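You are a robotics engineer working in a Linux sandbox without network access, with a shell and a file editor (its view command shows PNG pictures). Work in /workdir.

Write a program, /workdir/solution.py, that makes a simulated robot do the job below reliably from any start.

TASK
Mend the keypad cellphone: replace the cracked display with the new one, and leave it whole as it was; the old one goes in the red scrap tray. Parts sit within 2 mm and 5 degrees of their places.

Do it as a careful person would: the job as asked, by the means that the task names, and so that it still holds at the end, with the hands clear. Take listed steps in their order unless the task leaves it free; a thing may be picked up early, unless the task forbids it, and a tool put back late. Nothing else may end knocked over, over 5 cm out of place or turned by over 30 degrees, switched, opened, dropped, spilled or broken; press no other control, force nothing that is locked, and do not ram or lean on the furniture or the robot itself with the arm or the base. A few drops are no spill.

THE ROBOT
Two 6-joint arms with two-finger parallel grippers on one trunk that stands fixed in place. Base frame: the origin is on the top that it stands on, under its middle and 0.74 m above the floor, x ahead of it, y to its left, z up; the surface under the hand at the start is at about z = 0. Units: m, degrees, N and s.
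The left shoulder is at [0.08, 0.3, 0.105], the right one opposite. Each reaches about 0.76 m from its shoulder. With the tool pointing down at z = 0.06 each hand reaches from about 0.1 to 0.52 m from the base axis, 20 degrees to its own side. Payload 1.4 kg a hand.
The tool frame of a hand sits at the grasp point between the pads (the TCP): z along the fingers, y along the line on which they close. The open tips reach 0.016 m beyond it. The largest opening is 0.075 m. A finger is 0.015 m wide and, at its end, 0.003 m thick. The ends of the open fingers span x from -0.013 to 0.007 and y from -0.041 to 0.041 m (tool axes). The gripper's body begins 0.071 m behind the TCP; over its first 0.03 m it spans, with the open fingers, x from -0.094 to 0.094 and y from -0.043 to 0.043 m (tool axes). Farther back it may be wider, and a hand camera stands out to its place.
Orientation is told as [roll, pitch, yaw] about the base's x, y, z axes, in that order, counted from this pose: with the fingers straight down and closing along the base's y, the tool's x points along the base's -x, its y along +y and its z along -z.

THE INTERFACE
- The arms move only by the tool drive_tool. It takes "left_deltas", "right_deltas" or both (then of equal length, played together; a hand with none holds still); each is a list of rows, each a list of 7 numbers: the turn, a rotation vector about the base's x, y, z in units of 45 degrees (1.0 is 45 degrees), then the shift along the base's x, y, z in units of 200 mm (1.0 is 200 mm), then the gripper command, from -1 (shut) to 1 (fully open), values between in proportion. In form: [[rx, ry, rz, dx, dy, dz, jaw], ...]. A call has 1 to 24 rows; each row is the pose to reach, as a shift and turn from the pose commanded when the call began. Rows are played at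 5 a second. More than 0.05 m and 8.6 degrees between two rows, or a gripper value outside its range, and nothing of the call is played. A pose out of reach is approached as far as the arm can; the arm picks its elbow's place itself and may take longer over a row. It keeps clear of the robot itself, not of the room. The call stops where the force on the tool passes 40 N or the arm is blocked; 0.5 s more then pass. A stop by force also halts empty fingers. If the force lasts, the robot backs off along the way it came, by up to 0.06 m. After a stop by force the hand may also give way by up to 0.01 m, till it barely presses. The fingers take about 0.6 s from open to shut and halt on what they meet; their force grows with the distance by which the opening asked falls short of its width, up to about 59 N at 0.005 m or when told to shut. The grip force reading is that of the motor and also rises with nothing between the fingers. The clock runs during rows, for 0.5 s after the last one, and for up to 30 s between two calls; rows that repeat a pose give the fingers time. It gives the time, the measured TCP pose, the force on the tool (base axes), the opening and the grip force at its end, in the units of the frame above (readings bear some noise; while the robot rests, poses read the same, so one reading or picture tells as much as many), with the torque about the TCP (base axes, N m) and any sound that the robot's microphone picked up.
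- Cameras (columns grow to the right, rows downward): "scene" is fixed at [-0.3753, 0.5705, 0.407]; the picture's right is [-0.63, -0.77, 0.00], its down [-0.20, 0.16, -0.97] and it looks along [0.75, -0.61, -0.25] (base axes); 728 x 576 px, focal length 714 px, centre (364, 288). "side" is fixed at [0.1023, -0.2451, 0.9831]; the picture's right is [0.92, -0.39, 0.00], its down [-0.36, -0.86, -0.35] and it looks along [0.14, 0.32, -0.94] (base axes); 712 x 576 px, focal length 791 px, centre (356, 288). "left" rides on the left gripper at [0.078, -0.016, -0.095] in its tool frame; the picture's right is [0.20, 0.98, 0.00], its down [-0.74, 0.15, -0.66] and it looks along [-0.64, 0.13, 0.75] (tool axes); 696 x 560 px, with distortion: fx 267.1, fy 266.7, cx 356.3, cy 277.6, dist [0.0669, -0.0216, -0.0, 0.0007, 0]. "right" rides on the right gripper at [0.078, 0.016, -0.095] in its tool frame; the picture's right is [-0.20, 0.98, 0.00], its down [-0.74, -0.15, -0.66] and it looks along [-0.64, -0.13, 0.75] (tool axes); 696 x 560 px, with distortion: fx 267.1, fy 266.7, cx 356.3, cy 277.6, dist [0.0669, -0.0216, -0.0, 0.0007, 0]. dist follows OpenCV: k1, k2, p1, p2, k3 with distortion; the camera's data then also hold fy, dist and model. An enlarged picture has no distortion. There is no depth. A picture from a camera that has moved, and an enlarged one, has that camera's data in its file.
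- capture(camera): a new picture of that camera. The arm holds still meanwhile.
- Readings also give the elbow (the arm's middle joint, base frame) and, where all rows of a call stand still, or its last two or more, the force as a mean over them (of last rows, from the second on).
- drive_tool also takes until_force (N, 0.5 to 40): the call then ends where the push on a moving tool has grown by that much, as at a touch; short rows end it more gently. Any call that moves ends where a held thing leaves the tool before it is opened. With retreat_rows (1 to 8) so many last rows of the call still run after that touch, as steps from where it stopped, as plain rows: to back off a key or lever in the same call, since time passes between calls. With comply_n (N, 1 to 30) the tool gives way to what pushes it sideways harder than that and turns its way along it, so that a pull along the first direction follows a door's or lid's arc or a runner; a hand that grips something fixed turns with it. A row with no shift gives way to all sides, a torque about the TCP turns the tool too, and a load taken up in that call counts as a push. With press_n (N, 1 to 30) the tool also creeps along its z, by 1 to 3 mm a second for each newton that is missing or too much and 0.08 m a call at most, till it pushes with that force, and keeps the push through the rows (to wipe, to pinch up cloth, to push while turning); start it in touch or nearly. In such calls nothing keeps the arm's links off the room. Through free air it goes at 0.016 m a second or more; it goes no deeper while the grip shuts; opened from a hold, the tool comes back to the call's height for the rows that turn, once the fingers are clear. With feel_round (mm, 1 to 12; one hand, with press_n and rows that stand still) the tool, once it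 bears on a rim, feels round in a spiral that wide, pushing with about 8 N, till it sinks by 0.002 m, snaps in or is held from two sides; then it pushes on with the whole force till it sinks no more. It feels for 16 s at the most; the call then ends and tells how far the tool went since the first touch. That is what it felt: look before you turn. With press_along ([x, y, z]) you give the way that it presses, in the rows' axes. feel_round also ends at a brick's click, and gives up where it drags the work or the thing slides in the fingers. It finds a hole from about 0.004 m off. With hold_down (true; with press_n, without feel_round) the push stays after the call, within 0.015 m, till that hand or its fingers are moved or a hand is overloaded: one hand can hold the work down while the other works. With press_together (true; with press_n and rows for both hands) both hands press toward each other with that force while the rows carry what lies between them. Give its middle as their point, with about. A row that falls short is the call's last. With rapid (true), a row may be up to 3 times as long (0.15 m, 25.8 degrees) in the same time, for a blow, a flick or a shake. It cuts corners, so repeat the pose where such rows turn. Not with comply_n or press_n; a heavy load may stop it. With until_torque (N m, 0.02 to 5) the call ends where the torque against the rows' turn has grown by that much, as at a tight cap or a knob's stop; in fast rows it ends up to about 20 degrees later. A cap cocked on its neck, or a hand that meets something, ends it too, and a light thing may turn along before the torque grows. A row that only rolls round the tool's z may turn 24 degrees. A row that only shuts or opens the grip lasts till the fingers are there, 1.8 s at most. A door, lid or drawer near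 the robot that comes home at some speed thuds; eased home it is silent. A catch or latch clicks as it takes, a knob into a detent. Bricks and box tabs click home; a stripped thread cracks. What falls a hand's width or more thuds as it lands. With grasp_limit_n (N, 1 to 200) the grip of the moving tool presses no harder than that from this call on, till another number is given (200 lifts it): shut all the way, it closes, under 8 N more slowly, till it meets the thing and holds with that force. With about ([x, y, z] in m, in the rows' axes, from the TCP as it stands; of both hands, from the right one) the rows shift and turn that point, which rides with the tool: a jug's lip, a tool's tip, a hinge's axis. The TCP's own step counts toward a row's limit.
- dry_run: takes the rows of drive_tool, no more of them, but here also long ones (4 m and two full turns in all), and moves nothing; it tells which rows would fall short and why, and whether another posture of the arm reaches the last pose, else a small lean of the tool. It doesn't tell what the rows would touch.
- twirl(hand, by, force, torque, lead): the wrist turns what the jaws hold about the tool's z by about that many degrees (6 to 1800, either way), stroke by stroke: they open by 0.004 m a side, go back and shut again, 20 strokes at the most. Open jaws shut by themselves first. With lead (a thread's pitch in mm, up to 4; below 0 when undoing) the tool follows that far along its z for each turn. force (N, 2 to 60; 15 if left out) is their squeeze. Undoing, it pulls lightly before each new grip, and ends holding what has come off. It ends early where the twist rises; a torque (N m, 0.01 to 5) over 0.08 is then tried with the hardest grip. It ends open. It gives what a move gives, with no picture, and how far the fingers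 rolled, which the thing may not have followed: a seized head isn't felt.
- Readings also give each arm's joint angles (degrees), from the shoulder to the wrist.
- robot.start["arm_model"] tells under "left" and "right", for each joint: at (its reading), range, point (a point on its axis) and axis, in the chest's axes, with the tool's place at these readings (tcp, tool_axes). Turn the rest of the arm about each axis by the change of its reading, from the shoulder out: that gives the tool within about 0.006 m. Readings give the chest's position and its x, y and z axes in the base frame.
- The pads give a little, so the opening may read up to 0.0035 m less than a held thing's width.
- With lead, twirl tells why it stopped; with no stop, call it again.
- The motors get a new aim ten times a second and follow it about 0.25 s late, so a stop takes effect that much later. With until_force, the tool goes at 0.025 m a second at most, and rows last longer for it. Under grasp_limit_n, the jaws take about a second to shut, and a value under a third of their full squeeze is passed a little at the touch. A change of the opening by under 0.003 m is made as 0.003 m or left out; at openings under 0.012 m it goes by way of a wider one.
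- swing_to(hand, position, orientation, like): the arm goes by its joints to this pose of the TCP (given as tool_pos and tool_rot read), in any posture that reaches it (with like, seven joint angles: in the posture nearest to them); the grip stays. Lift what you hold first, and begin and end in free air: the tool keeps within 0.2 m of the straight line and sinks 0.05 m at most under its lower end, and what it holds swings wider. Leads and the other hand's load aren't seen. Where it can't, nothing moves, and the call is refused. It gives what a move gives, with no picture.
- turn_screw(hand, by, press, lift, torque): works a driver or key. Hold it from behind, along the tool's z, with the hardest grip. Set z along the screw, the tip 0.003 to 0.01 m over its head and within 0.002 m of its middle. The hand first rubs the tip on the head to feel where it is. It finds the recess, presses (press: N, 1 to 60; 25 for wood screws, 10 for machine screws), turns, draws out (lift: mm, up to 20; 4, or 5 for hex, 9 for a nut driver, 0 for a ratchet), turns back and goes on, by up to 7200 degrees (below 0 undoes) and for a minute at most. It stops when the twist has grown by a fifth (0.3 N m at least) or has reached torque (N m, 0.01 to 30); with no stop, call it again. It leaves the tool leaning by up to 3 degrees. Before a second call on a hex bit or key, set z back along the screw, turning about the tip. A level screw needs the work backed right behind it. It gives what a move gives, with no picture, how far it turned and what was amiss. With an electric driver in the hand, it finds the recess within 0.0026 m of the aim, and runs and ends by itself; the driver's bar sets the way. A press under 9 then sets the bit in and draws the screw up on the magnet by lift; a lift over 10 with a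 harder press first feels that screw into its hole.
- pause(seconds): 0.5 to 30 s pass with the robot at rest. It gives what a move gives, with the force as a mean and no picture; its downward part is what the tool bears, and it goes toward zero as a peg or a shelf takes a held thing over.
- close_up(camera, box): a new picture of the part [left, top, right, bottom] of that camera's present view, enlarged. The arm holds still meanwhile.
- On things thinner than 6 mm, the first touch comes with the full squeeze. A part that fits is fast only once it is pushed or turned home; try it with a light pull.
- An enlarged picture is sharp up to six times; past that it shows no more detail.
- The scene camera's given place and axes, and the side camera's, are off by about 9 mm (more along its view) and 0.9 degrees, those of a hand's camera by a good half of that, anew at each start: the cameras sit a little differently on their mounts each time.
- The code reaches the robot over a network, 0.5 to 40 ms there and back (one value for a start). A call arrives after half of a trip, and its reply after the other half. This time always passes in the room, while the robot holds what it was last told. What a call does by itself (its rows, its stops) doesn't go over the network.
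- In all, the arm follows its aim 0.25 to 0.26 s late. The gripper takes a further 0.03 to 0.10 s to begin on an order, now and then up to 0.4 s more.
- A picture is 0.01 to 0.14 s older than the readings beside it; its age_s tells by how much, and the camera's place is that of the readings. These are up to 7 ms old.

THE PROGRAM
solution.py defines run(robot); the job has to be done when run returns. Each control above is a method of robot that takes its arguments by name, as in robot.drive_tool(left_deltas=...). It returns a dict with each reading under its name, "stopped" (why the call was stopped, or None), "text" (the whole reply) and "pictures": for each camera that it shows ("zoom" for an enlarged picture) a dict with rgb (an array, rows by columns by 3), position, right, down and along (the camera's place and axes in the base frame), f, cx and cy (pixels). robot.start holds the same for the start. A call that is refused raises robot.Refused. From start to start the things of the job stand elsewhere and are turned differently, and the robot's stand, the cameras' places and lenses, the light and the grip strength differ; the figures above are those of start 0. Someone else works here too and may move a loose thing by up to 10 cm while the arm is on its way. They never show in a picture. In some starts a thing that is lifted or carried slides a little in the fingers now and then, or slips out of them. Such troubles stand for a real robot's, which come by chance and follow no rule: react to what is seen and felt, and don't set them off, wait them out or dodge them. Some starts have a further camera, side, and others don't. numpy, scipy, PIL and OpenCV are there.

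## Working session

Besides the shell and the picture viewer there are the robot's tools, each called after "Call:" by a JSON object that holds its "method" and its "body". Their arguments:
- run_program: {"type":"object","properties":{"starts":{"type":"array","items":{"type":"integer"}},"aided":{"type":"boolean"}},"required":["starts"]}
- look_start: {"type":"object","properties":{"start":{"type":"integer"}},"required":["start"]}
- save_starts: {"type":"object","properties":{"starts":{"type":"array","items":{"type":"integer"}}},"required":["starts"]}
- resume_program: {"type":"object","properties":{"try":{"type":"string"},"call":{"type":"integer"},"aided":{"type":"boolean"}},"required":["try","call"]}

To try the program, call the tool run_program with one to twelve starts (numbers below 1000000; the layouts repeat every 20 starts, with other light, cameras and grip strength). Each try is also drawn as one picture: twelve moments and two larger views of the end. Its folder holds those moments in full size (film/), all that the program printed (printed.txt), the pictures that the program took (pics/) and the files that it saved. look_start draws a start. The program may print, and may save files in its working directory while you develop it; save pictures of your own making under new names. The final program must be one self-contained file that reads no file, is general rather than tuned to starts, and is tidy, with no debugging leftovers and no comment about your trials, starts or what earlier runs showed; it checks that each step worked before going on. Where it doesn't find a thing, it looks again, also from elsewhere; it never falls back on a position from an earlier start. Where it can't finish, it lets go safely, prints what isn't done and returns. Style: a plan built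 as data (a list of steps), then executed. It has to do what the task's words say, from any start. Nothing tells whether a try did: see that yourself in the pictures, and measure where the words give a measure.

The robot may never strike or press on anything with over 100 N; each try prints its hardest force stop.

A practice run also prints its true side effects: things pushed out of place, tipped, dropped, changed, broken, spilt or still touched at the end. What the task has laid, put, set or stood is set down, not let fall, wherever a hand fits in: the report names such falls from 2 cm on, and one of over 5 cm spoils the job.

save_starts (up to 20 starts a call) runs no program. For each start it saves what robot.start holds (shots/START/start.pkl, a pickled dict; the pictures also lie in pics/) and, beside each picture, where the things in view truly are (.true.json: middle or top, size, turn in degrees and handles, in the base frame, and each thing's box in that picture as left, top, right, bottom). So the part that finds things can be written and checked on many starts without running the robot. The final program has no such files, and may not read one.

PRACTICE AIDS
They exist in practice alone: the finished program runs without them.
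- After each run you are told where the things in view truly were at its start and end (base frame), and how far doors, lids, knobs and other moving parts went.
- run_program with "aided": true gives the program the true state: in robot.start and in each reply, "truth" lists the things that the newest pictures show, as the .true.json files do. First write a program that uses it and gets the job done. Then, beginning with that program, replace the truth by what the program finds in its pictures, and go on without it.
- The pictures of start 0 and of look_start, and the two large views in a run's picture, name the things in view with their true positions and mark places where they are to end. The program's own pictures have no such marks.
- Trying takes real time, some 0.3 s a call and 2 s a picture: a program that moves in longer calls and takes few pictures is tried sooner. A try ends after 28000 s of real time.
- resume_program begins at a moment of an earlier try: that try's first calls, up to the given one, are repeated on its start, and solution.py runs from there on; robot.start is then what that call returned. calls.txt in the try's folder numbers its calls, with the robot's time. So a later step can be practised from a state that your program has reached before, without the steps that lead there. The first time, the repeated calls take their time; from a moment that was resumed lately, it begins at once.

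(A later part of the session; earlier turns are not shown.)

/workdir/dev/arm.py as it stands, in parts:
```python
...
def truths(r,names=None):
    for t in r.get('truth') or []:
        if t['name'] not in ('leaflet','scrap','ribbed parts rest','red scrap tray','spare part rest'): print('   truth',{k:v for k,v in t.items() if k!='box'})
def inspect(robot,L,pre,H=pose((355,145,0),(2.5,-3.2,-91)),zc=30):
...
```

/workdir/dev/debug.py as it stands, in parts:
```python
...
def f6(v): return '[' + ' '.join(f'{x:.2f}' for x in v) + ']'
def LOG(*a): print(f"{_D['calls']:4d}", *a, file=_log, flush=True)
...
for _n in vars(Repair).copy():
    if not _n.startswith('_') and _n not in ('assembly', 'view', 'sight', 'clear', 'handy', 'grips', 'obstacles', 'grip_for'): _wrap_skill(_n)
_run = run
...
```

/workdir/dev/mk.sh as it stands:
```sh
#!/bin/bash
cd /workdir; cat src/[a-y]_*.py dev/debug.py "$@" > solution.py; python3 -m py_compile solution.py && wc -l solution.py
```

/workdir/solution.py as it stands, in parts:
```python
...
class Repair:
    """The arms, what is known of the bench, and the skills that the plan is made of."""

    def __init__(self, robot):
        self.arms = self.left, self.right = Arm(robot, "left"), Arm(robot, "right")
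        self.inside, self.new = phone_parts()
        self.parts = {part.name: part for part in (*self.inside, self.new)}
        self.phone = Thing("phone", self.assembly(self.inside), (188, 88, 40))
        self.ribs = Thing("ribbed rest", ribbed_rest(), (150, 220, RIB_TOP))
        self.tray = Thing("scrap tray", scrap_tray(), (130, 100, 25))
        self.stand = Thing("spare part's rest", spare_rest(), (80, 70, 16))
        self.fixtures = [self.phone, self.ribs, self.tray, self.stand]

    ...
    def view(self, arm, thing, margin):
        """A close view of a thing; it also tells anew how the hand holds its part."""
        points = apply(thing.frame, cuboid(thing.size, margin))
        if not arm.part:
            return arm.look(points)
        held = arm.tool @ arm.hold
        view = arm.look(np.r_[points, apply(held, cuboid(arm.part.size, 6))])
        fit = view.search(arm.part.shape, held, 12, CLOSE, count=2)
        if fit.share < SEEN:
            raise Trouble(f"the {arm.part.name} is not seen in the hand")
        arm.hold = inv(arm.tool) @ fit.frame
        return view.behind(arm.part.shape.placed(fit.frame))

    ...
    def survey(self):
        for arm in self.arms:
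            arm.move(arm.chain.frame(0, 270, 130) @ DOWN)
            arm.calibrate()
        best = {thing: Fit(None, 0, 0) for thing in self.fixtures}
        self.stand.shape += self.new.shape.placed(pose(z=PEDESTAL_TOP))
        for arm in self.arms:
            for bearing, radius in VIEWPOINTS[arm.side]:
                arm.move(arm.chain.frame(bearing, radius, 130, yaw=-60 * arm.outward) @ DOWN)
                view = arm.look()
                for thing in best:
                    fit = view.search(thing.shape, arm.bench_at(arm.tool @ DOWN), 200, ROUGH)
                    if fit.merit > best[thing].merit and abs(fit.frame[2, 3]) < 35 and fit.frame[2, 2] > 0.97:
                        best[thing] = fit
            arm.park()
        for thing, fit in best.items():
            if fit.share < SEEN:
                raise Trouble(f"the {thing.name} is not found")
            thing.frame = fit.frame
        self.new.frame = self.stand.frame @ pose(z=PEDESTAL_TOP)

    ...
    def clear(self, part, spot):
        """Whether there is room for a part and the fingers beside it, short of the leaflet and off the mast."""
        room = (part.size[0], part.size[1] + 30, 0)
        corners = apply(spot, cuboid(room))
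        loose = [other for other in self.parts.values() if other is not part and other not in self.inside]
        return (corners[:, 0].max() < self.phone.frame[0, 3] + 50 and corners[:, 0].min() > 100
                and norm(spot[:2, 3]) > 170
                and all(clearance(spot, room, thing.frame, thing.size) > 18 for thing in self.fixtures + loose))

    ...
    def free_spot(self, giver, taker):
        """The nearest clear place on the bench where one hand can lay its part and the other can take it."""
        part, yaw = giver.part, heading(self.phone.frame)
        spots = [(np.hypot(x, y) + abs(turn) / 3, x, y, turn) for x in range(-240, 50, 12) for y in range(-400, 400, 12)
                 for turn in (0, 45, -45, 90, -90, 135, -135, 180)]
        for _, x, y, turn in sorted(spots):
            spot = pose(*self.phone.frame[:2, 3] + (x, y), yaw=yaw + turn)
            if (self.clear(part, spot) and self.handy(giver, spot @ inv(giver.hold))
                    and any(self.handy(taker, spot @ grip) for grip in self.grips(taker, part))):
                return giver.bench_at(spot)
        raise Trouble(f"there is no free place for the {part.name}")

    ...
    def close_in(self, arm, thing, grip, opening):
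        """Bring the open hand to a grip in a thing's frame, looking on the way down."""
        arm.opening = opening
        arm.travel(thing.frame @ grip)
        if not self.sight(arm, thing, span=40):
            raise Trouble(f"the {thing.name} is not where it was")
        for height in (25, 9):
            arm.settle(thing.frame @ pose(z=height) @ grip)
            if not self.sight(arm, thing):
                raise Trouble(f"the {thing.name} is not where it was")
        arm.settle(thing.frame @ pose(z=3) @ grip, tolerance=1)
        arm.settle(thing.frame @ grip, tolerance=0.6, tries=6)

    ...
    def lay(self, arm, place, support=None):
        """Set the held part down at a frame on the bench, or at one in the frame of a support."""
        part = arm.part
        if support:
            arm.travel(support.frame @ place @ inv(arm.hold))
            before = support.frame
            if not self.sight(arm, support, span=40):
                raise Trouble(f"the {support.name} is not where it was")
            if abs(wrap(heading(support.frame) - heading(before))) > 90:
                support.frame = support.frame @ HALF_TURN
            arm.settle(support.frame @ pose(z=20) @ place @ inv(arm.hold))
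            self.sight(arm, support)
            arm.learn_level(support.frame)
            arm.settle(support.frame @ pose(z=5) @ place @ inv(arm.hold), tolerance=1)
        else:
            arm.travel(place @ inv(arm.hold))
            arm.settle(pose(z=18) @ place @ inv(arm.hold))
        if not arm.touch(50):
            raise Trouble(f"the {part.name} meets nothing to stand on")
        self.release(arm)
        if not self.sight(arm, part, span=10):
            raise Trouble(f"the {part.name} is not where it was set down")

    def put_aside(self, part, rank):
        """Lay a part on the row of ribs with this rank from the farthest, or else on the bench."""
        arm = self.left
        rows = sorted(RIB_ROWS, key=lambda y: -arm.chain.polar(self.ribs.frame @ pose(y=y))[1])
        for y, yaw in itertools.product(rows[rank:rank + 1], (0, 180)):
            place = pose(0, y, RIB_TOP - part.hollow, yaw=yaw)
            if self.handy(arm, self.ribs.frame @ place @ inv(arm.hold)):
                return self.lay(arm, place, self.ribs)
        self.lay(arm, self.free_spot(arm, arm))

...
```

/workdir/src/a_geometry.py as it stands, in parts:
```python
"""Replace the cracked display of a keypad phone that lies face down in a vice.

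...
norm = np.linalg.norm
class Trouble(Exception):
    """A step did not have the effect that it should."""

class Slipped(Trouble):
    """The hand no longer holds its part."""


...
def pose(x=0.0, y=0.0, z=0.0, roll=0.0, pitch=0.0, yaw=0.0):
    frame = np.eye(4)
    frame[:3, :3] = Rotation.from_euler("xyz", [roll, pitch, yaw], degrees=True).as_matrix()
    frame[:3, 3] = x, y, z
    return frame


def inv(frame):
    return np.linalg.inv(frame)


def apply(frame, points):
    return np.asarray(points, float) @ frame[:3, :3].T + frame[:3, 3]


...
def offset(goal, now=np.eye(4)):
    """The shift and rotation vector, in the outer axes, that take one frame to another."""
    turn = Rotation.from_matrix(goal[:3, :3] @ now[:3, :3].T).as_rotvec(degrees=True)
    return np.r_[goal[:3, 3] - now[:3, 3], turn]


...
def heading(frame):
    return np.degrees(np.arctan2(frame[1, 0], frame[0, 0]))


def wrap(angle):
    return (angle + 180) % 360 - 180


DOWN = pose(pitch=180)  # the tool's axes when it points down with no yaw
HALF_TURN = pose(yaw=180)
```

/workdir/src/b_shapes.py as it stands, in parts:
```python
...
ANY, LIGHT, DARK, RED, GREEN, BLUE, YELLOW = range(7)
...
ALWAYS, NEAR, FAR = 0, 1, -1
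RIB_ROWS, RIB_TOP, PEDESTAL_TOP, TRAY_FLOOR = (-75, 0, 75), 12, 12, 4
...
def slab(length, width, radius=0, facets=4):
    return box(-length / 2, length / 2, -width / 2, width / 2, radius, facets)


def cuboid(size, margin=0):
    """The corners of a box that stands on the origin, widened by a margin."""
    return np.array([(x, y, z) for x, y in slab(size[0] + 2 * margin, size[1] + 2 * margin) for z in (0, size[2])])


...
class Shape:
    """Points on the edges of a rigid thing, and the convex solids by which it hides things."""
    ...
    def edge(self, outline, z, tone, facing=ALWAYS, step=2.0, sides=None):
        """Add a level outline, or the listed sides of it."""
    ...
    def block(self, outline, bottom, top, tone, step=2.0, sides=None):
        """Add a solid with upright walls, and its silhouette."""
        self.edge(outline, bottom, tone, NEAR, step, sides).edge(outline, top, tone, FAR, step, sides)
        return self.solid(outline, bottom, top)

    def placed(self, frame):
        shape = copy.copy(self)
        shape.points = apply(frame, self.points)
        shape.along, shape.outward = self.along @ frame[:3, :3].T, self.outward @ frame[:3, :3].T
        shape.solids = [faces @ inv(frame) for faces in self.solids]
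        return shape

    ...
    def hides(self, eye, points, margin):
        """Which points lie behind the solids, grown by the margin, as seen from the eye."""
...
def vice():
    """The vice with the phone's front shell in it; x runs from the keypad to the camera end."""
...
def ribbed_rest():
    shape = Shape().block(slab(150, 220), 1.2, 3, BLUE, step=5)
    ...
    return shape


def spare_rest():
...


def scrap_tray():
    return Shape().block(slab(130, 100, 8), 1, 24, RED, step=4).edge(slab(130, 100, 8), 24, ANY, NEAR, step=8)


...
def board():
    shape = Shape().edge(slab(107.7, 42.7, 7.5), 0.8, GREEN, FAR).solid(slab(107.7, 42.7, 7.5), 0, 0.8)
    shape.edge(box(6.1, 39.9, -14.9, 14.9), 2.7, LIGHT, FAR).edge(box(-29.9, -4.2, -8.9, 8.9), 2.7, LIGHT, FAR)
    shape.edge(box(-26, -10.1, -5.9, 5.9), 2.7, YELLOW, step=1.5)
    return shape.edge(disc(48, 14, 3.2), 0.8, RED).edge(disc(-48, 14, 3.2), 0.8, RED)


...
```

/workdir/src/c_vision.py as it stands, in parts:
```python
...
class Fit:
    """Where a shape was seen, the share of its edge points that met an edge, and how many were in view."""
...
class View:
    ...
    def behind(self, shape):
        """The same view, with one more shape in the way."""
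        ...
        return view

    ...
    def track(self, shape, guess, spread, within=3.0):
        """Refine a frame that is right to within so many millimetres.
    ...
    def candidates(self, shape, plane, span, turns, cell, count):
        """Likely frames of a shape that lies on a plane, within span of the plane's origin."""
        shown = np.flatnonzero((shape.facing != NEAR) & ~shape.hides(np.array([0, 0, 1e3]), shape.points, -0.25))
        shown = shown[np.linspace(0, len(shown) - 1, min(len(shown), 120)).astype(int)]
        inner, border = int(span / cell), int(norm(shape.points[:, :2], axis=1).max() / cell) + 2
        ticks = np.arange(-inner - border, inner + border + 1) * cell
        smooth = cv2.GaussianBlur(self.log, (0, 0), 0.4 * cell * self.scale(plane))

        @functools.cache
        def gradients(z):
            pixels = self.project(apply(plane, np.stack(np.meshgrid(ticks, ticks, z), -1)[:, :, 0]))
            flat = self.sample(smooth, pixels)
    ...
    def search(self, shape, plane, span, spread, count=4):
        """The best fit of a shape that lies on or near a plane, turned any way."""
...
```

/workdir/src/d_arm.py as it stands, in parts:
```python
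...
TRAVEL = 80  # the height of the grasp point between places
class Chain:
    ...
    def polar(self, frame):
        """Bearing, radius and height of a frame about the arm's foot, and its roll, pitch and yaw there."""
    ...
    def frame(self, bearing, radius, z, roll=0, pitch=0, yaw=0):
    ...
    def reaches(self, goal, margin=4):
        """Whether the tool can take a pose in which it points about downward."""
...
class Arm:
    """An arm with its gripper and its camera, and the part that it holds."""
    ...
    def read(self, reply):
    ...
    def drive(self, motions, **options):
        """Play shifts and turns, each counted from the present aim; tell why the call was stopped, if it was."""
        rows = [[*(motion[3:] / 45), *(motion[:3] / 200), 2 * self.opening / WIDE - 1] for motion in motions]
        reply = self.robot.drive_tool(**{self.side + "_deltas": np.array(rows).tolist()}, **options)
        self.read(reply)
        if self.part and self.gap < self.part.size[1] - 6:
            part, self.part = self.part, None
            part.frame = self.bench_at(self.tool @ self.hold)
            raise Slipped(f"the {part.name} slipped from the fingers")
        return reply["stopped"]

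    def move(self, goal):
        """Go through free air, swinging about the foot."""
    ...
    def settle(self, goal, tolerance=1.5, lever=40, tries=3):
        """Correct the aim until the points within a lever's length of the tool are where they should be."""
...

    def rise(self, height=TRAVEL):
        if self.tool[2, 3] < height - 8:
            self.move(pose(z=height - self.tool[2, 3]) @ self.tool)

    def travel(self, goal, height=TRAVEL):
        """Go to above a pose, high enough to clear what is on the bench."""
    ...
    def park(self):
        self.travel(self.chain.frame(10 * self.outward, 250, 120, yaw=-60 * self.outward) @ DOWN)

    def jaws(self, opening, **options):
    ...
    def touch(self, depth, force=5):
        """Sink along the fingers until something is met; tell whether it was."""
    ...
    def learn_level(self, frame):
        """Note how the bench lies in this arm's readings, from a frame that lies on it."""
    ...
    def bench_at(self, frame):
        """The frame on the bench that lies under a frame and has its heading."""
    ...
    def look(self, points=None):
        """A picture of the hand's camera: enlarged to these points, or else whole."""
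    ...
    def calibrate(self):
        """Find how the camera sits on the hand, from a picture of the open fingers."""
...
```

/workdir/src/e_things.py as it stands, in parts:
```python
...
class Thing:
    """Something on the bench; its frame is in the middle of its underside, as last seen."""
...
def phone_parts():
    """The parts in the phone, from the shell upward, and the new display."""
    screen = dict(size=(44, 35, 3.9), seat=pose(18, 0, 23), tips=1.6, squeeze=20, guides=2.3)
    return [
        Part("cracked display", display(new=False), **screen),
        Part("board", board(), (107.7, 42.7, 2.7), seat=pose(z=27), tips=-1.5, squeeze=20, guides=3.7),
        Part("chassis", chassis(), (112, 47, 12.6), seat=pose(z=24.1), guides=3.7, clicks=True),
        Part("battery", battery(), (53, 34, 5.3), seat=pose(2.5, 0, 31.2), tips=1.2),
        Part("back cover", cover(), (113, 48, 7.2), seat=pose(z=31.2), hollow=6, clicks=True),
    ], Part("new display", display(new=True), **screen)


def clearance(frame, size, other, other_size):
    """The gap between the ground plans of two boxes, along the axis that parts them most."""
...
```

View /workdir/v/a.png

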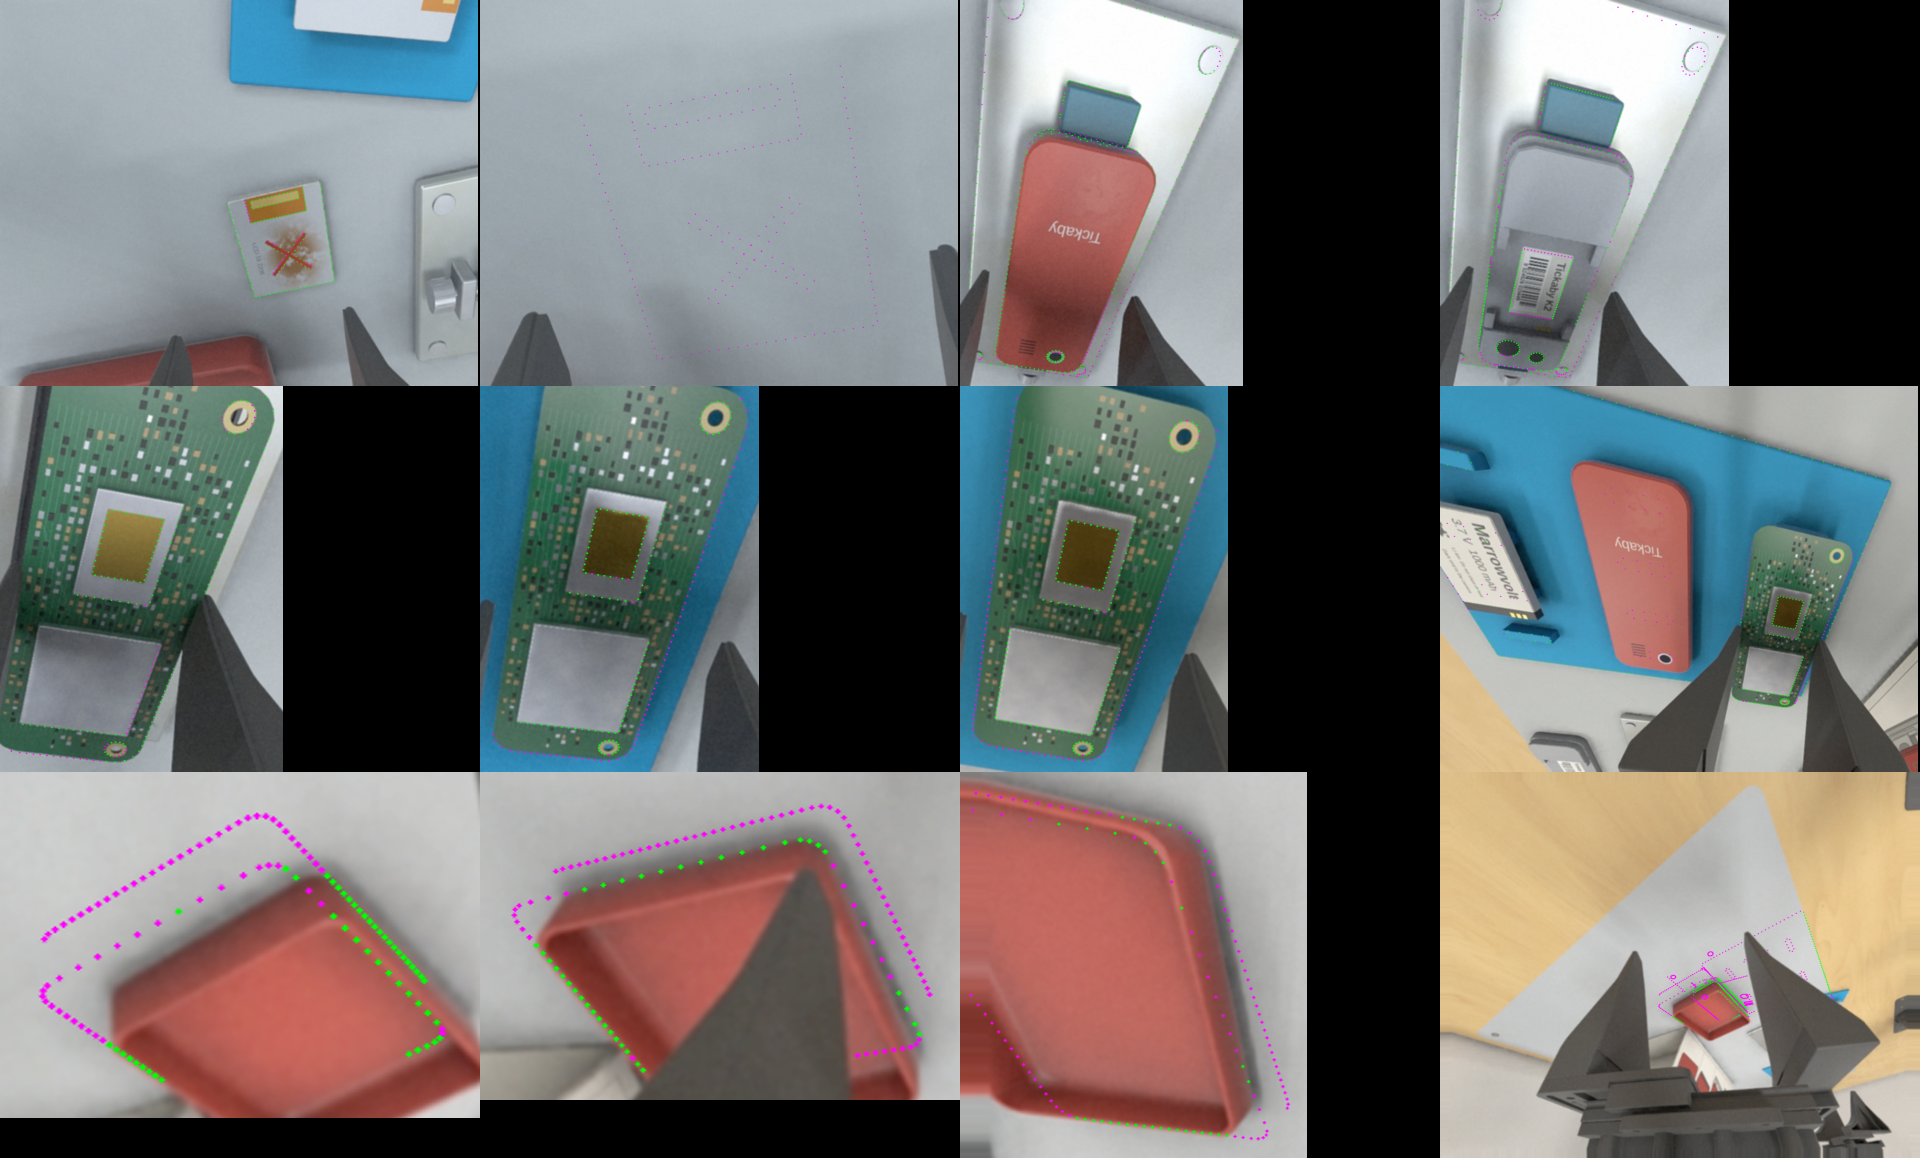

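```bash
cd /workdir; python3 - <<'E'
s=open('src/b_shapes.py').read()
s=s.replace("edge(slab(107.7, 42.7, 7.5), 0.8, GREEN, FAR)","edge(slab(107.7, 42.7, 7.5), 0.8, ANY, FAR)")
s=s.replace('''    return Shape().block(slab(130, 100, 8), 1, 24, RED, step=4).edge(slab(130, 100, 8), 24, ANY, NEAR, step=8)''','''    return Shape().block(slab(130, 100, 8), 1, 24, RED, step=3)''')
open('src/b_shapes.py','w').write(s)
s=open('src/c_vision.py').read()
s=s.replace("shown = np.flatnonzero((shape.facing != NEAR) & ~shape.hides(np.array([0, 0, 1e3]), shape.points, -0.25))",
"shown = np.flatnonzero((shape.facing == NEAR) | ~shape.hides(np.array([0, 0, 1e3]), shape.points, -0.25))")
s=s.replace("min(len(shown), 120)","min(len(shown), 160)")
open('src/c_vision.py','w').write(s)
s=open('src/a_geometry.py').read()
s=s.replace('''class Slipped(Trouble):
    """The hand no longer holds its part."""
''','''class Lost(Trouble):
    """A thing is not where it should be."""

    def __init__(self, thing, how="is not where it was"):
        super().__init__(f"the {thing.name} {how}")
        self.thing = thing
''')
open('src/a_geometry.py','w').write(s)
s=open('src/d_arm.py').read()
s=s.replace('''raise Slipped(f"the {part.name} slipped from the fingers")''','''raise Lost(part, "slipped from the fingers")''')
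s=s.replace('''        self.travel(self.chain.frame(10 * self.outward, 250, 120, yaw=-60 * self.outward) @ DOWN)
''','''        if self.outward * self.chain.polar(self.tool)[0] < 0 or self.tool[2, 3] < 100:
            self.travel(self.chain.frame(10 * self.outward, 250, 120, yaw=-60 * self.outward) @ DOWN)
''')
open('src/d_arm.py','w').write(s)
E
cat > src/f_job.py <<'E'
# ----------------------------------------------------------------------------------------- skills

# How far a thing may be from where it is expected: shifts along and turns about its axes.
ROUGH, CLOSE = (10, 10, 10, 4, 4, 8), (3, 3, 3, 1.5, 1.5, 2)
SEEN = 0.55  # the least share of its edges that a thing must show
VIEWPOINTS = {"left": ((5, 270), (-25, 270), (-55, 270)), "right": ((5, 270), (30, 270), (55, 270))}


class Repair:
    """The arms, what is known of the bench, and the skills that the plan is made of."""

    def __init__(self, robot):
        self.arms = self.left, self.right = Arm(robot, "left"), Arm(robot, "right")
        self.inside, self.new = phone_parts()
        self.parts = {part.name: part for part in (*self.inside, self.new)}
        self.phone = Thing("phone", self.assembly(self.inside), (188, 88, 40))
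        self.ribs = Thing("ribbed rest", ribbed_rest(), (150, 220, RIB_TOP))
        self.tray = Thing("scrap tray", scrap_tray(), (130, 100, 25))
        self.stand = Thing("spare part's rest", spare_rest(), (80, 70, 16))
        self.fixtures = [self.phone, self.ribs, self.tray, self.stand]

    @staticmethod
    def assembly(parts):
        return sum((part.shape.placed(part.seat) for part in parts), vice())

    def use(self, arm):
        """Clear the bench for one arm."""
        for other in self.arms:
            if other is not arm:
                other.park()
        return arm

    # Looking

    def view(self, arm, thing, margin):
        """A close view of a thing; it also tells anew how the hand holds its part."""
        points = apply(thing.frame, cuboid(thing.size, margin))
        if not arm.part:
            return arm.look(points)
        held = arm.tool @ arm.hold
        view = arm.look(np.r_[points, apply(held, cuboid(arm.part.size, 6))])
        fit = view.search(arm.part.shape, held, 12, CLOSE, count=2)
        if fit.share < SEEN:
            raise Trouble(f"the {arm.part.name} is not seen in the hand")
        arm.hold = inv(arm.tool) @ fit.frame
        return view.behind(arm.part.shape.placed(fit.frame))

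    def sight(self, arm, thing, span=0):
        """Note where a thing is that lies within a span of where it was."""
        view = self.view(arm, thing, span + 5)
        fit = view.search(thing.shape, thing.frame, span, ROUGH) if span else view.track(thing.shape, thing.frame, CLOSE)
        if fit.share < SEEN or fit.count < 20:
            raise Lost(thing)
        thing.frame = fit.frame

    def scan(self, arm, things, best):
        """Search a whole picture for things, and keep the best fit of each."""
        view = arm.look()
        for thing in things:
            fit = view.search(thing.shape, arm.bench_at(arm.tool @ DOWN), 200, ROUGH)
            if fit.merit > best[thing].merit and abs(fit.frame[2, 3]) < 40 and fit.frame[2, 2] > 0.9:
                best[thing] = fit

    def find(self, thing):
        """Look for a thing around where it was, and then over the whole bench."""
        best = {thing: Fit(None, 0, 0)}
        arm = min(self.arms, key=lambda arm: norm(arm.tool[:2, 3] - thing.frame[:2, 3]))
        bearing = arm.chain.polar(thing.frame)[0]
        near = [(arm, bearing + aside, 270) for aside in (0, -25, 25) if arm.outward * (bearing + aside) > -65]
        for arm, bearing, radius in near + [(arm, *point) for arm in self.arms for point in VIEWPOINTS[arm.side]]:
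            self.use(arm).travel(arm.chain.frame(bearing, radius, 130, yaw=-60 * arm.outward) @ DOWN)
            self.scan(arm, [thing], best)
            if best[thing].merit > 0.65:
                break
        if best[thing].share < SEEN:
            raise Trouble(f"the {thing.name} is not found")
        thing.frame = best[thing].frame

    def survey(self):
        for arm in self.arms:
            arm.move(arm.chain.frame(0, 270, 130) @ DOWN)
            arm.calibrate()
        best = {thing: Fit(None, 0, 0) for thing in self.fixtures}
        self.stand.shape += self.new.shape.placed(pose(z=PEDESTAL_TOP))
        for arm, things in ((self.right, (self.tray, self.stand)), (self.left, (self.phone, self.ribs, self.stand))):
            for bearing, radius in VIEWPOINTS[arm.side]:
                self.use(arm).move(arm.chain.frame(bearing, radius, 130, yaw=-60 * arm.outward) @ DOWN)
                self.scan(arm, things, best)
        for thing, fit in best.items():
            if fit.share < SEEN:
                raise Trouble(f"the {thing.name} is not found")
            thing.frame = fit.frame
        self.new.frame = self.stand.frame @ pose(z=PEDESTAL_TOP)

    # Places

    def clear(self, part, spot):
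        """Whether there is room for a part and the fingers beside it, short of the leaflet and off the mast."""
        room = (part.size[0], part.size[1] + 30, 0)
        corners = apply(spot, cuboid(room))
        loose = [other for other in self.parts.values() if other is not part and other not in self.inside]
        return (corners[:, 0].max() < self.phone.frame[0, 3] + 50 and corners[:, 0].min() > 100
                and norm(spot[:2, 3]) > 170
                and all(clearance(spot, room, thing.frame, thing.size) > 18 for thing in self.fixtures + loose))

    def handy(self, arm, tool):
        return arm.chain.polar(tool)[1] > 170 and arm.chain.reaches(pose(z=25) @ tool, margin=8)

    def free_spot(self, giver, taker):
        """The nearest clear place on the bench where one hand can lay its part and the other can take it."""
        part, yaw = giver.part, heading(self.phone.frame)
        spots = [(np.hypot(x, y) + abs(turn) / 3, x, y, turn) for x in range(-240, 50, 12) for y in range(-400, 400, 12)
                 for turn in (0, 45, -45, 90, -90, 135, -135, 180)]
        for _, x, y, turn in sorted(spots):
            spot = pose(*self.phone.frame[:2, 3] + (x, y), yaw=yaw + turn)
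            if (self.clear(part, spot) and self.handy(giver, spot @ inv(giver.hold))
                    and any(self.handy(taker, spot @ grip) for grip in self.grips(taker, part))):
                return giver.bench_at(spot)
        raise Trouble(f"there is no free place for the {part.name}")

    def grips(self, arm, part):
        return [part.grip] if arm is self.left else [part.grip, HALF_TURN @ part.grip]

    # Handling

    def close_in(self, arm, thing, grip, opening):
        """Bring the open hand to a grip in a thing's frame, looking on the way down."""
        arm.opening = opening
        self.use(arm).travel(thing.frame @ grip)
        before = thing.frame
        self.sight(arm, thing, span=40)
        if abs(wrap(heading(thing.frame) - heading(before))) > 20:
            raise Trouble(f"the {thing.name} lies turned")
        for height in (25, 10):
            arm.move(thing.frame @ pose(z=height) @ grip)
            self.sight(arm, thing)
        height = 4
        for _ in range(10):
            arm.nudge(thing.frame @ pose(z=height) @ grip)
            self.sight(arm, thing)
            x, y, z, *turn = offset(inv(thing.frame) @ arm.tool @ inv(grip))
            if abs(x) < 2 and abs(y) < 1.5 and norm(turn) < 1.2:
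                if abs(z) < 0.5:
                    return
                height = 0

    def grasp(self, arm, part):
        arm.jaws(0, grasp_limit_n=part.squeeze)
        if abs(arm.gap + 1 - part.size[1]) > 3:
            raise Lost(part, "was not between the fingers")
        arm.part, arm.hold = part, inv(arm.tool) @ part.frame

    def lift(self, arm):
        part = arm.part
        up = np.r_[part.frame[:3, 2], 0, 0, 0]
        arm.drive([up * height for height in (1, 2, 4, 6, 9, 14, 22, 28, 30)])
        part.frame = arm.tool @ arm.hold
        self.view(arm, part, 6)

    def release(self, arm):
        part, arm.part = arm.part, None
        part.frame = arm.tool @ arm.hold
        arm.jaws(part.size[1] + 10)
        up = np.r_[part.frame[:3, 2], 0, 0, 0]
        arm.drive([up * height for height in (2, 6, 12, 16, 18)])

    def take_out(self, part):
        arm = self.left
        self.close_in(arm, self.phone, part.seat @ part.grip, part.size[1] + 14)
        arm.learn_level(self.phone.frame)
        part.frame = self.phone.frame @ part.seat
        self.grasp(arm, part)
        self.inside.remove(part)
        self.phone.shape = self.assembly(self.inside)
        self.lift(arm)

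    def pick_up(self, part, wanted):
        """Take a part from where it lies: with the wanted hand and grip if that can be, or else with any."""
        ways = [(arm, grip) for arm in self.arms for grip in (part.grip, HALF_TURN @ part.grip)
                if arm.chain.reaches(pose(z=20) @ part.frame @ grip)]
        if not ways:
            raise Trouble(f"the {part.name} lies out of reach")
        arm, grip = max(ways, key=lambda way: (way[0] is wanted and self.suits(*way), -way[0].chain.polar(part.frame)[1]))
        self.close_in(arm, part, grip, part.size[1] + 14)
        self.grasp(arm, part)
        self.lift(arm)

    def suits(self, arm, grip):
        """The left hand needs its camera over the keypad end, to fit a part."""
        return arm is self.right or grip[0, 0] < 0

    def obtain(self, part, wanted):
        """Get a part into a hand, from wherever it is."""
        for _ in range(6):
            holder = next((arm for arm in self.arms if arm.part is part), None)
            if holder is wanted and self.suits(holder, inv(holder.hold)):
                return
            if holder:
                self.lay(holder, self.free_spot(holder, wanted))
            elif part in self.inside:
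                self.take_out(part)
            else:
                self.pick_up(part, wanted)
        raise Trouble(f"the {part.name} cannot be brought to the {wanted.side} hand")

    def lay(self, arm, place, support=None):
        """Set the held part down at a frame on the bench, or at one in the frame of a support."""
        part = arm.part
        if support:
            self.use(arm).travel(support.frame @ place @ inv(arm.hold))
            before = support.frame
            self.sight(arm, support, span=40)
            if abs(wrap(heading(support.frame) - heading(before))) > 90:
                support.frame = support.frame @ HALF_TURN
            arm.move(support.frame @ pose(z=18) @ place @ inv(arm.hold))
            self.sight(arm, support)
            arm.learn_level(support.frame)
            arm.settle(support.frame @ pose(z=6) @ place @ inv(arm.hold))
        else:
            self.use(arm).travel(place @ inv(arm.hold))
            arm.move(pose(z=18) @ place @ inv(arm.hold))
        if not arm.touch(50):
            raise Trouble(f"the {part.name} meets nothing to stand on")
        self.release(arm)
        self.sight(arm, part, span=10)

    def put_aside(self, part, rank):
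        """Lay a part on the row of ribs with this rank from the farthest, or else on the bench."""
        arm = self.left
        self.obtain(part, arm)
        rows = sorted(RIB_ROWS, key=lambda y: -arm.chain.polar(self.ribs.frame @ pose(y=y))[1])
        for y, yaw in itertools.product(rows[rank:rank + 1], (0, 180)):
            place = pose(0, y, RIB_TOP - part.hollow, yaw=yaw)
            if self.handy(arm, self.ribs.frame @ place @ inv(arm.hold)):
                return self.lay(arm, place, self.ribs)
        self.lay(arm, self.free_spot(arm, arm))

    def discard(self, part):
        arm = self.right
        self.obtain(part, arm)
        places = [pose(z=TRAY_FLOOR, yaw=yaw) for yaw in (0, 180)]
        self.lay(arm, min(places, key=lambda place: abs(
            arm.chain.polar(self.tray.frame @ place @ inv(arm.hold) @ DOWN)[5])), self.tray)

    def put_in(self, part):
        arm, phone = self.left, self.phone
        self.obtain(part, arm)

        def goal(height):
            return phone.frame @ pose(z=height) @ part.seat @ inv(arm.hold)

        def miss():
            self.sight(arm, phone)
            return offset(inv(phone.frame @ part.seat) @ arm.tool @ arm.hold)

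        self.use(arm).travel(goal(0))
        self.sight(arm, phone, span=12)
        arm.move(goal(part.guides + 12))
        self.sight(arm, phone)
        height = part.guides + 2
        arm.move(goal(height))
        for _ in range(20):
            x, y, z, roll, pitch, yaw = miss()
            LOG('MISS', f6((x, y, z, roll, pitch, yaw)), arm.force)
            aside = np.hypot(np.hypot(x, y), np.radians(yaw) * part.size[0] / 2)
            if arm.force[2] > 8 or z < 0.2 and arm.force[2] > 4:
                break
            if aside < 0.6 or z < part.guides - 1:
                height = z - 2.5
            arm.nudge(goal(height))
        if part.clicks:
            arm.drive(np.zeros((15, 6)), press_n=25)
            LOG('MISS', f6(miss()), arm.force)
        self.release(arm)
        view = self.view(arm, phone, 5)
        fit = view.track(part.shape, part.frame, CLOSE)
        base = view.behind(part.shape.placed(fit.frame)).track(phone.shape, phone.frame, CLOSE)
        LOG('SEATED', part.name, f6(offset(inv(base.frame @ part.seat) @ fit.frame)))
        self.inside.append(part)
        phone.shape = self.assembly(self.inside)

    def recover(self, trouble):
        """Get the hands off the bench, and look for what went missing."""
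        for arm in self.arms:
            if not arm.part and arm.tool[2, 3] < TRAVEL - 8:
                arm.jaws(arm.gap + 10)
            arm.rise()
        if isinstance(trouble, Lost):
            self.find(trouble.thing)


PLAN = [
    ("survey",),
    ("put_aside", "back cover", 1),
    ("put_aside", "battery", 2),
    ("put_aside", "chassis", 3),
    ("put_aside", "board", 0),
    ("discard", "cracked display"),
    ("put_in", "new display"),
    ("put_in", "board"),
    ("put_in", "chassis"),
    ("put_in", "battery"),
    ("put_in", "back cover"),
]


def run(robot):
    repair = Repair(robot)
    for skill, *details in PLAN:
        for attempt in range(4):
            try:
                getattr(repair, skill)(*(repair.parts.get(detail, detail) for detail in details))
                break
            except Trouble as trouble:
                repair.recover(trouble)
        else:
            return
    repair.left.park()
E
python3 - <<'E'
s=open('/workdir/src/d_arm.py').read()
s=s.replace('''    def rise(''','''    def nudge(self, goal):
        """Correct the aim once, by what the tool is short of a goal nearby."""
        miss = offset(goal, self.tool)
        self.drive([miss * 0.6, miss, miss])

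    def rise(''')
open('/workdir/src/d_arm.py','w').write(s)
s=open('/workdir/dev/debug.py').read()
s=s.replace("'obstacles', 'grip_for'","'use', 'suits', 'scan'")
open('/workdir/dev/debug.py','w').write(s)
E
dev/mk.sh
```

```text
1077 solution.py
```

Call:
{"method": "run_program", "body": {"starts": [0,6,11,13], "aided": true}}

```text
start 0: the program ran to its end; ended at 671 s after 531 calls; force stops 0; side effects: none; picture: runs/013_start0/film.png
truly, at the start (base frame, m): new display middle [0.192, 0.005, 0.014], turned -107.0 degrees; grey chassis middle [0.305, 0.11, 0.031], turned -90.0 degrees; red back cover middle [0.305, 0.11, 0.035], turned -90.0 degrees; scrap top [0.365, -0.12, 0.004], turned -90.0 degrees; ribbed parts rest middle [0.3, 0.335, 0.006], turned -90.0 degrees; leaflet middle [0.567, 0.212, 0.133], turned -77.0 degrees; red scrap tray middle [0.365, -0.12, 0.013], turned -90.0 degrees; spare part rest middle [0.192, 0.005, 0.006], turned -107.0 degrees
truly, at the end (base frame, m): new display middle [0.305, 0.092, 0.025], turned -90.0 degrees; white battery middle [0.305, 0.108, 0.034], turned -89.0 degrees; grey chassis middle [0.305, 0.11, 0.031], turned -89.0 degrees; red back cover middle [0.305, 0.11, 0.036], turned -89.0 degrees; cracked display middle [0.366, -0.119, 0.006], turned 90.0 degrees; scrap top [0.365, -0.12, 0.004], turned -90.0 degrees; ribbed parts rest middle [0.3, 0.335, 0.006], turned -90.0 degrees; red scrap tray middle [0.365, -0.12, 0.013], turned -90.0 degrees; leaflet middle [0.567, 0.212, 0.133], turned -77.0 degrees; spare part rest middle [0.192, 0.005, 0.006], turned -107.0 degrees
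131 discard cracked display !! the cracked display was not between the fingers
146 discard cracked display !! the cracked display was not between the fingers
220 put_in new display !! the new display slipped from the fingers
426 put_in back cover !! the phone is not where it was
484 put_in back cover !! the phone is not where it was
calls 531 t 670.5 cpu 80

start 6: the program ran to its end; ended at 416 s after 300 calls; force stops 0; side effects: none; picture: runs/013_start6/film.png
truly, at the start (base frame, m): new display middle [0.227, 0.094, 0.014], turned -116.0 degrees; grey chassis middle [0.355, 0.16, 0.031], turned -90.0 degrees; red back cover middle [0.355, 0.16, 0.035], turned -90.0 degrees; scrap top [0.415, -0.07, 0.004], turned -90.0 degrees; ribbed parts rest middle [0.35, 0.385, 0.006], turned -90.0 degrees; red scrap tray middle [0.415, -0.07, 0.013], turned -90.0 degrees; leaflet middle [0.625, 0.124, 0.133], turned -104.0 degrees; spare part rest middle [0.227, 0.094, 0.006], turned -116.0 degrees
truly, at the end (base frame, m): new display middle [0.317, -0.01, 0.004], turned -91.0 degrees; long green board middle [0.426, 0.385, 0.013], turned 91.0 degrees; white battery middle [0.277, 0.387, 0.015], turned 89.0 degrees; grey chassis middle [0.248, 0.214, 0.006], turned -90.0 degrees; red back cover middle [0.353, 0.386, 0.01], turned 91.0 degrees; cracked display middle [0.325, 0.027, 0.002], turned -90.0 degrees; scrap top [0.417, -0.07, 0.004], turned -90.0 degrees; spare part rest middle [0.227, 0.094, 0.006], turned -116.0 degrees; ribbed parts rest middle [0.35, 0.385, 0.006], turned -90.0 degrees; red scrap tray middle [0.417, -0.07, 0.013], turned -90.0 degrees; leaflet middle [0.625, 0.124, 0.133], turned -104.0 degrees
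171 discard cracked display !! the cracked display is not where it was
186 discard cracked display !! the cracked display is not where it was
233 put_in new display !! the new display is not where it was
252 put_in new display !! the new display is not where it was
260 put_in new display !! the new display is not where it was
292 put_in new display !! the new display is not where it was
calls 300 t 415.5 cpu 32

start 11: the program ran to its end; ended at 531 s after 468 calls; force stops 0; side effects: kp chassis is still touched; picture: runs/013_start11/film.png
truly, at the start (base frame, m): new display middle [0.285, -0.15, 0.014], turned -76.0 degrees; grey chassis middle [0.355, 0.01, 0.031], turned -90.0 degrees; red back cover middle [0.355, 0.01, 0.035], turned -90.0 degrees; scrap top [0.415, -0.22, 0.004], turned -90.0 degrees; red scrap tray middle [0.415, -0.22, 0.013], turned -90.0 degrees; ribbed parts rest middle [0.35, 0.235, 0.006], turned -90.0 degrees; spare part rest middle [0.285, -0.15, 0.006], turned -76.0 degrees; leaflet middle [0.606, 0.131, 0.133], turned -98.0 degrees
truly, at the end (base frame, m): new display middle [0.355, -0.008, 0.025], turned -90.0 degrees; long green board middle [0.355, 0.01, 0.029], turned -90.0 degrees; white battery middle [0.275, 0.236, 0.015], turned -91.0 degrees; grey chassis middle [0.252, 0.107, 0.12], turned -103.0 degrees; red back cover middle [0.35, 0.236, 0.01], turned -90.0 degrees; cracked display middle [0.415, -0.219, 0.006], turned -90.0 degrees; scrap top [0.415, -0.22, 0.004], turned -90.0 degrees; red scrap tray middle [0.415, -0.22, 0.013], turned -90.0 degrees; ribbed parts rest middle [0.35, 0.235, 0.006], turned -90.0 degrees; spare part rest middle [0.285, -0.15, 0.006], turned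 -76.0 degrees; leaflet middle [0.606, 0.131, 0.133], turned -98.0 degrees
257 put_in new display !! the new display slipped from the fingers
395 put_in chassis !! the phone is not where it was
419 put_in chassis !! the phone is not where it was
441 put_in chassis !! the phone is not where it was
464 put_in chassis !! the phone is not where it was
calls 468 t 530.9 cpu 57

start 13: the program ran to its end; ended at 537 s after 455 calls; force stops 1, the hardest at 54 N; side effects: kp cover is still touched; picture: runs/013_start13/film.png
truly, at the start (base frame, m): new display middle [0.136, 0.044, 0.014], turned -101.0 degrees; grey chassis middle [0.255, 0.11, 0.031], turned -90.0 degrees; red back cover middle [0.255, 0.11, 0.035], turned -90.0 degrees; scrap top [0.315, -0.12, 0.004], turned -90.0 degrees; leaflet middle [0.545, 0.2, 0.133], turned -92.0 degrees; ribbed parts rest middle [0.25, 0.335, 0.006], turned -90.0 degrees; red scrap tray middle [0.315, -0.12, 0.013], turned -90.0 degrees; spare part rest middle [0.136, 0.044, 0.006], turned -101.0 degrees
truly, at the end (base frame, m): new display middle [0.255, 0.092, 0.025], turned -90.0 degrees; white battery middle [0.255, 0.108, 0.034], turned -91.0 degrees; grey chassis middle [0.255, 0.11, 0.031], turned -90.0 degrees; red back cover middle [0.26, 0.115, 0.067], turned -90.0 degrees; cracked display middle [0.316, -0.119, 0.006], turned 90.0 degrees; scrap top [0.315, -0.12, 0.004], turned -90.0 degrees; spare part rest middle [0.136, 0.044, 0.006], turned -101.0 degrees; ribbed parts rest middle [0.25, 0.335, 0.006], turned -90.0 degrees; red scrap tray middle [0.315, -0.12, 0.013], turned -90.0 degrees; leaflet middle [0.545, 0.2, 0.133], turned -92.0 degrees
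109 put_aside board  !! the board was not between the fingers
262 put_in board !! the left arm was stopped: stopped in row 2 (left hand): the force on the tool passed its limit at 54 N (the readings are from after the stop); the commanded pose is now the measured one
448 put_in back cover !! the phone is not where it was
455 put_in back cover !! a place is out of the arm's reach
455 put_in back cover !! a place is out of the arm's reach
455 put_in back cover !! a place is out of the arm's reach
calls 455 t 536.6 cpu 56
```

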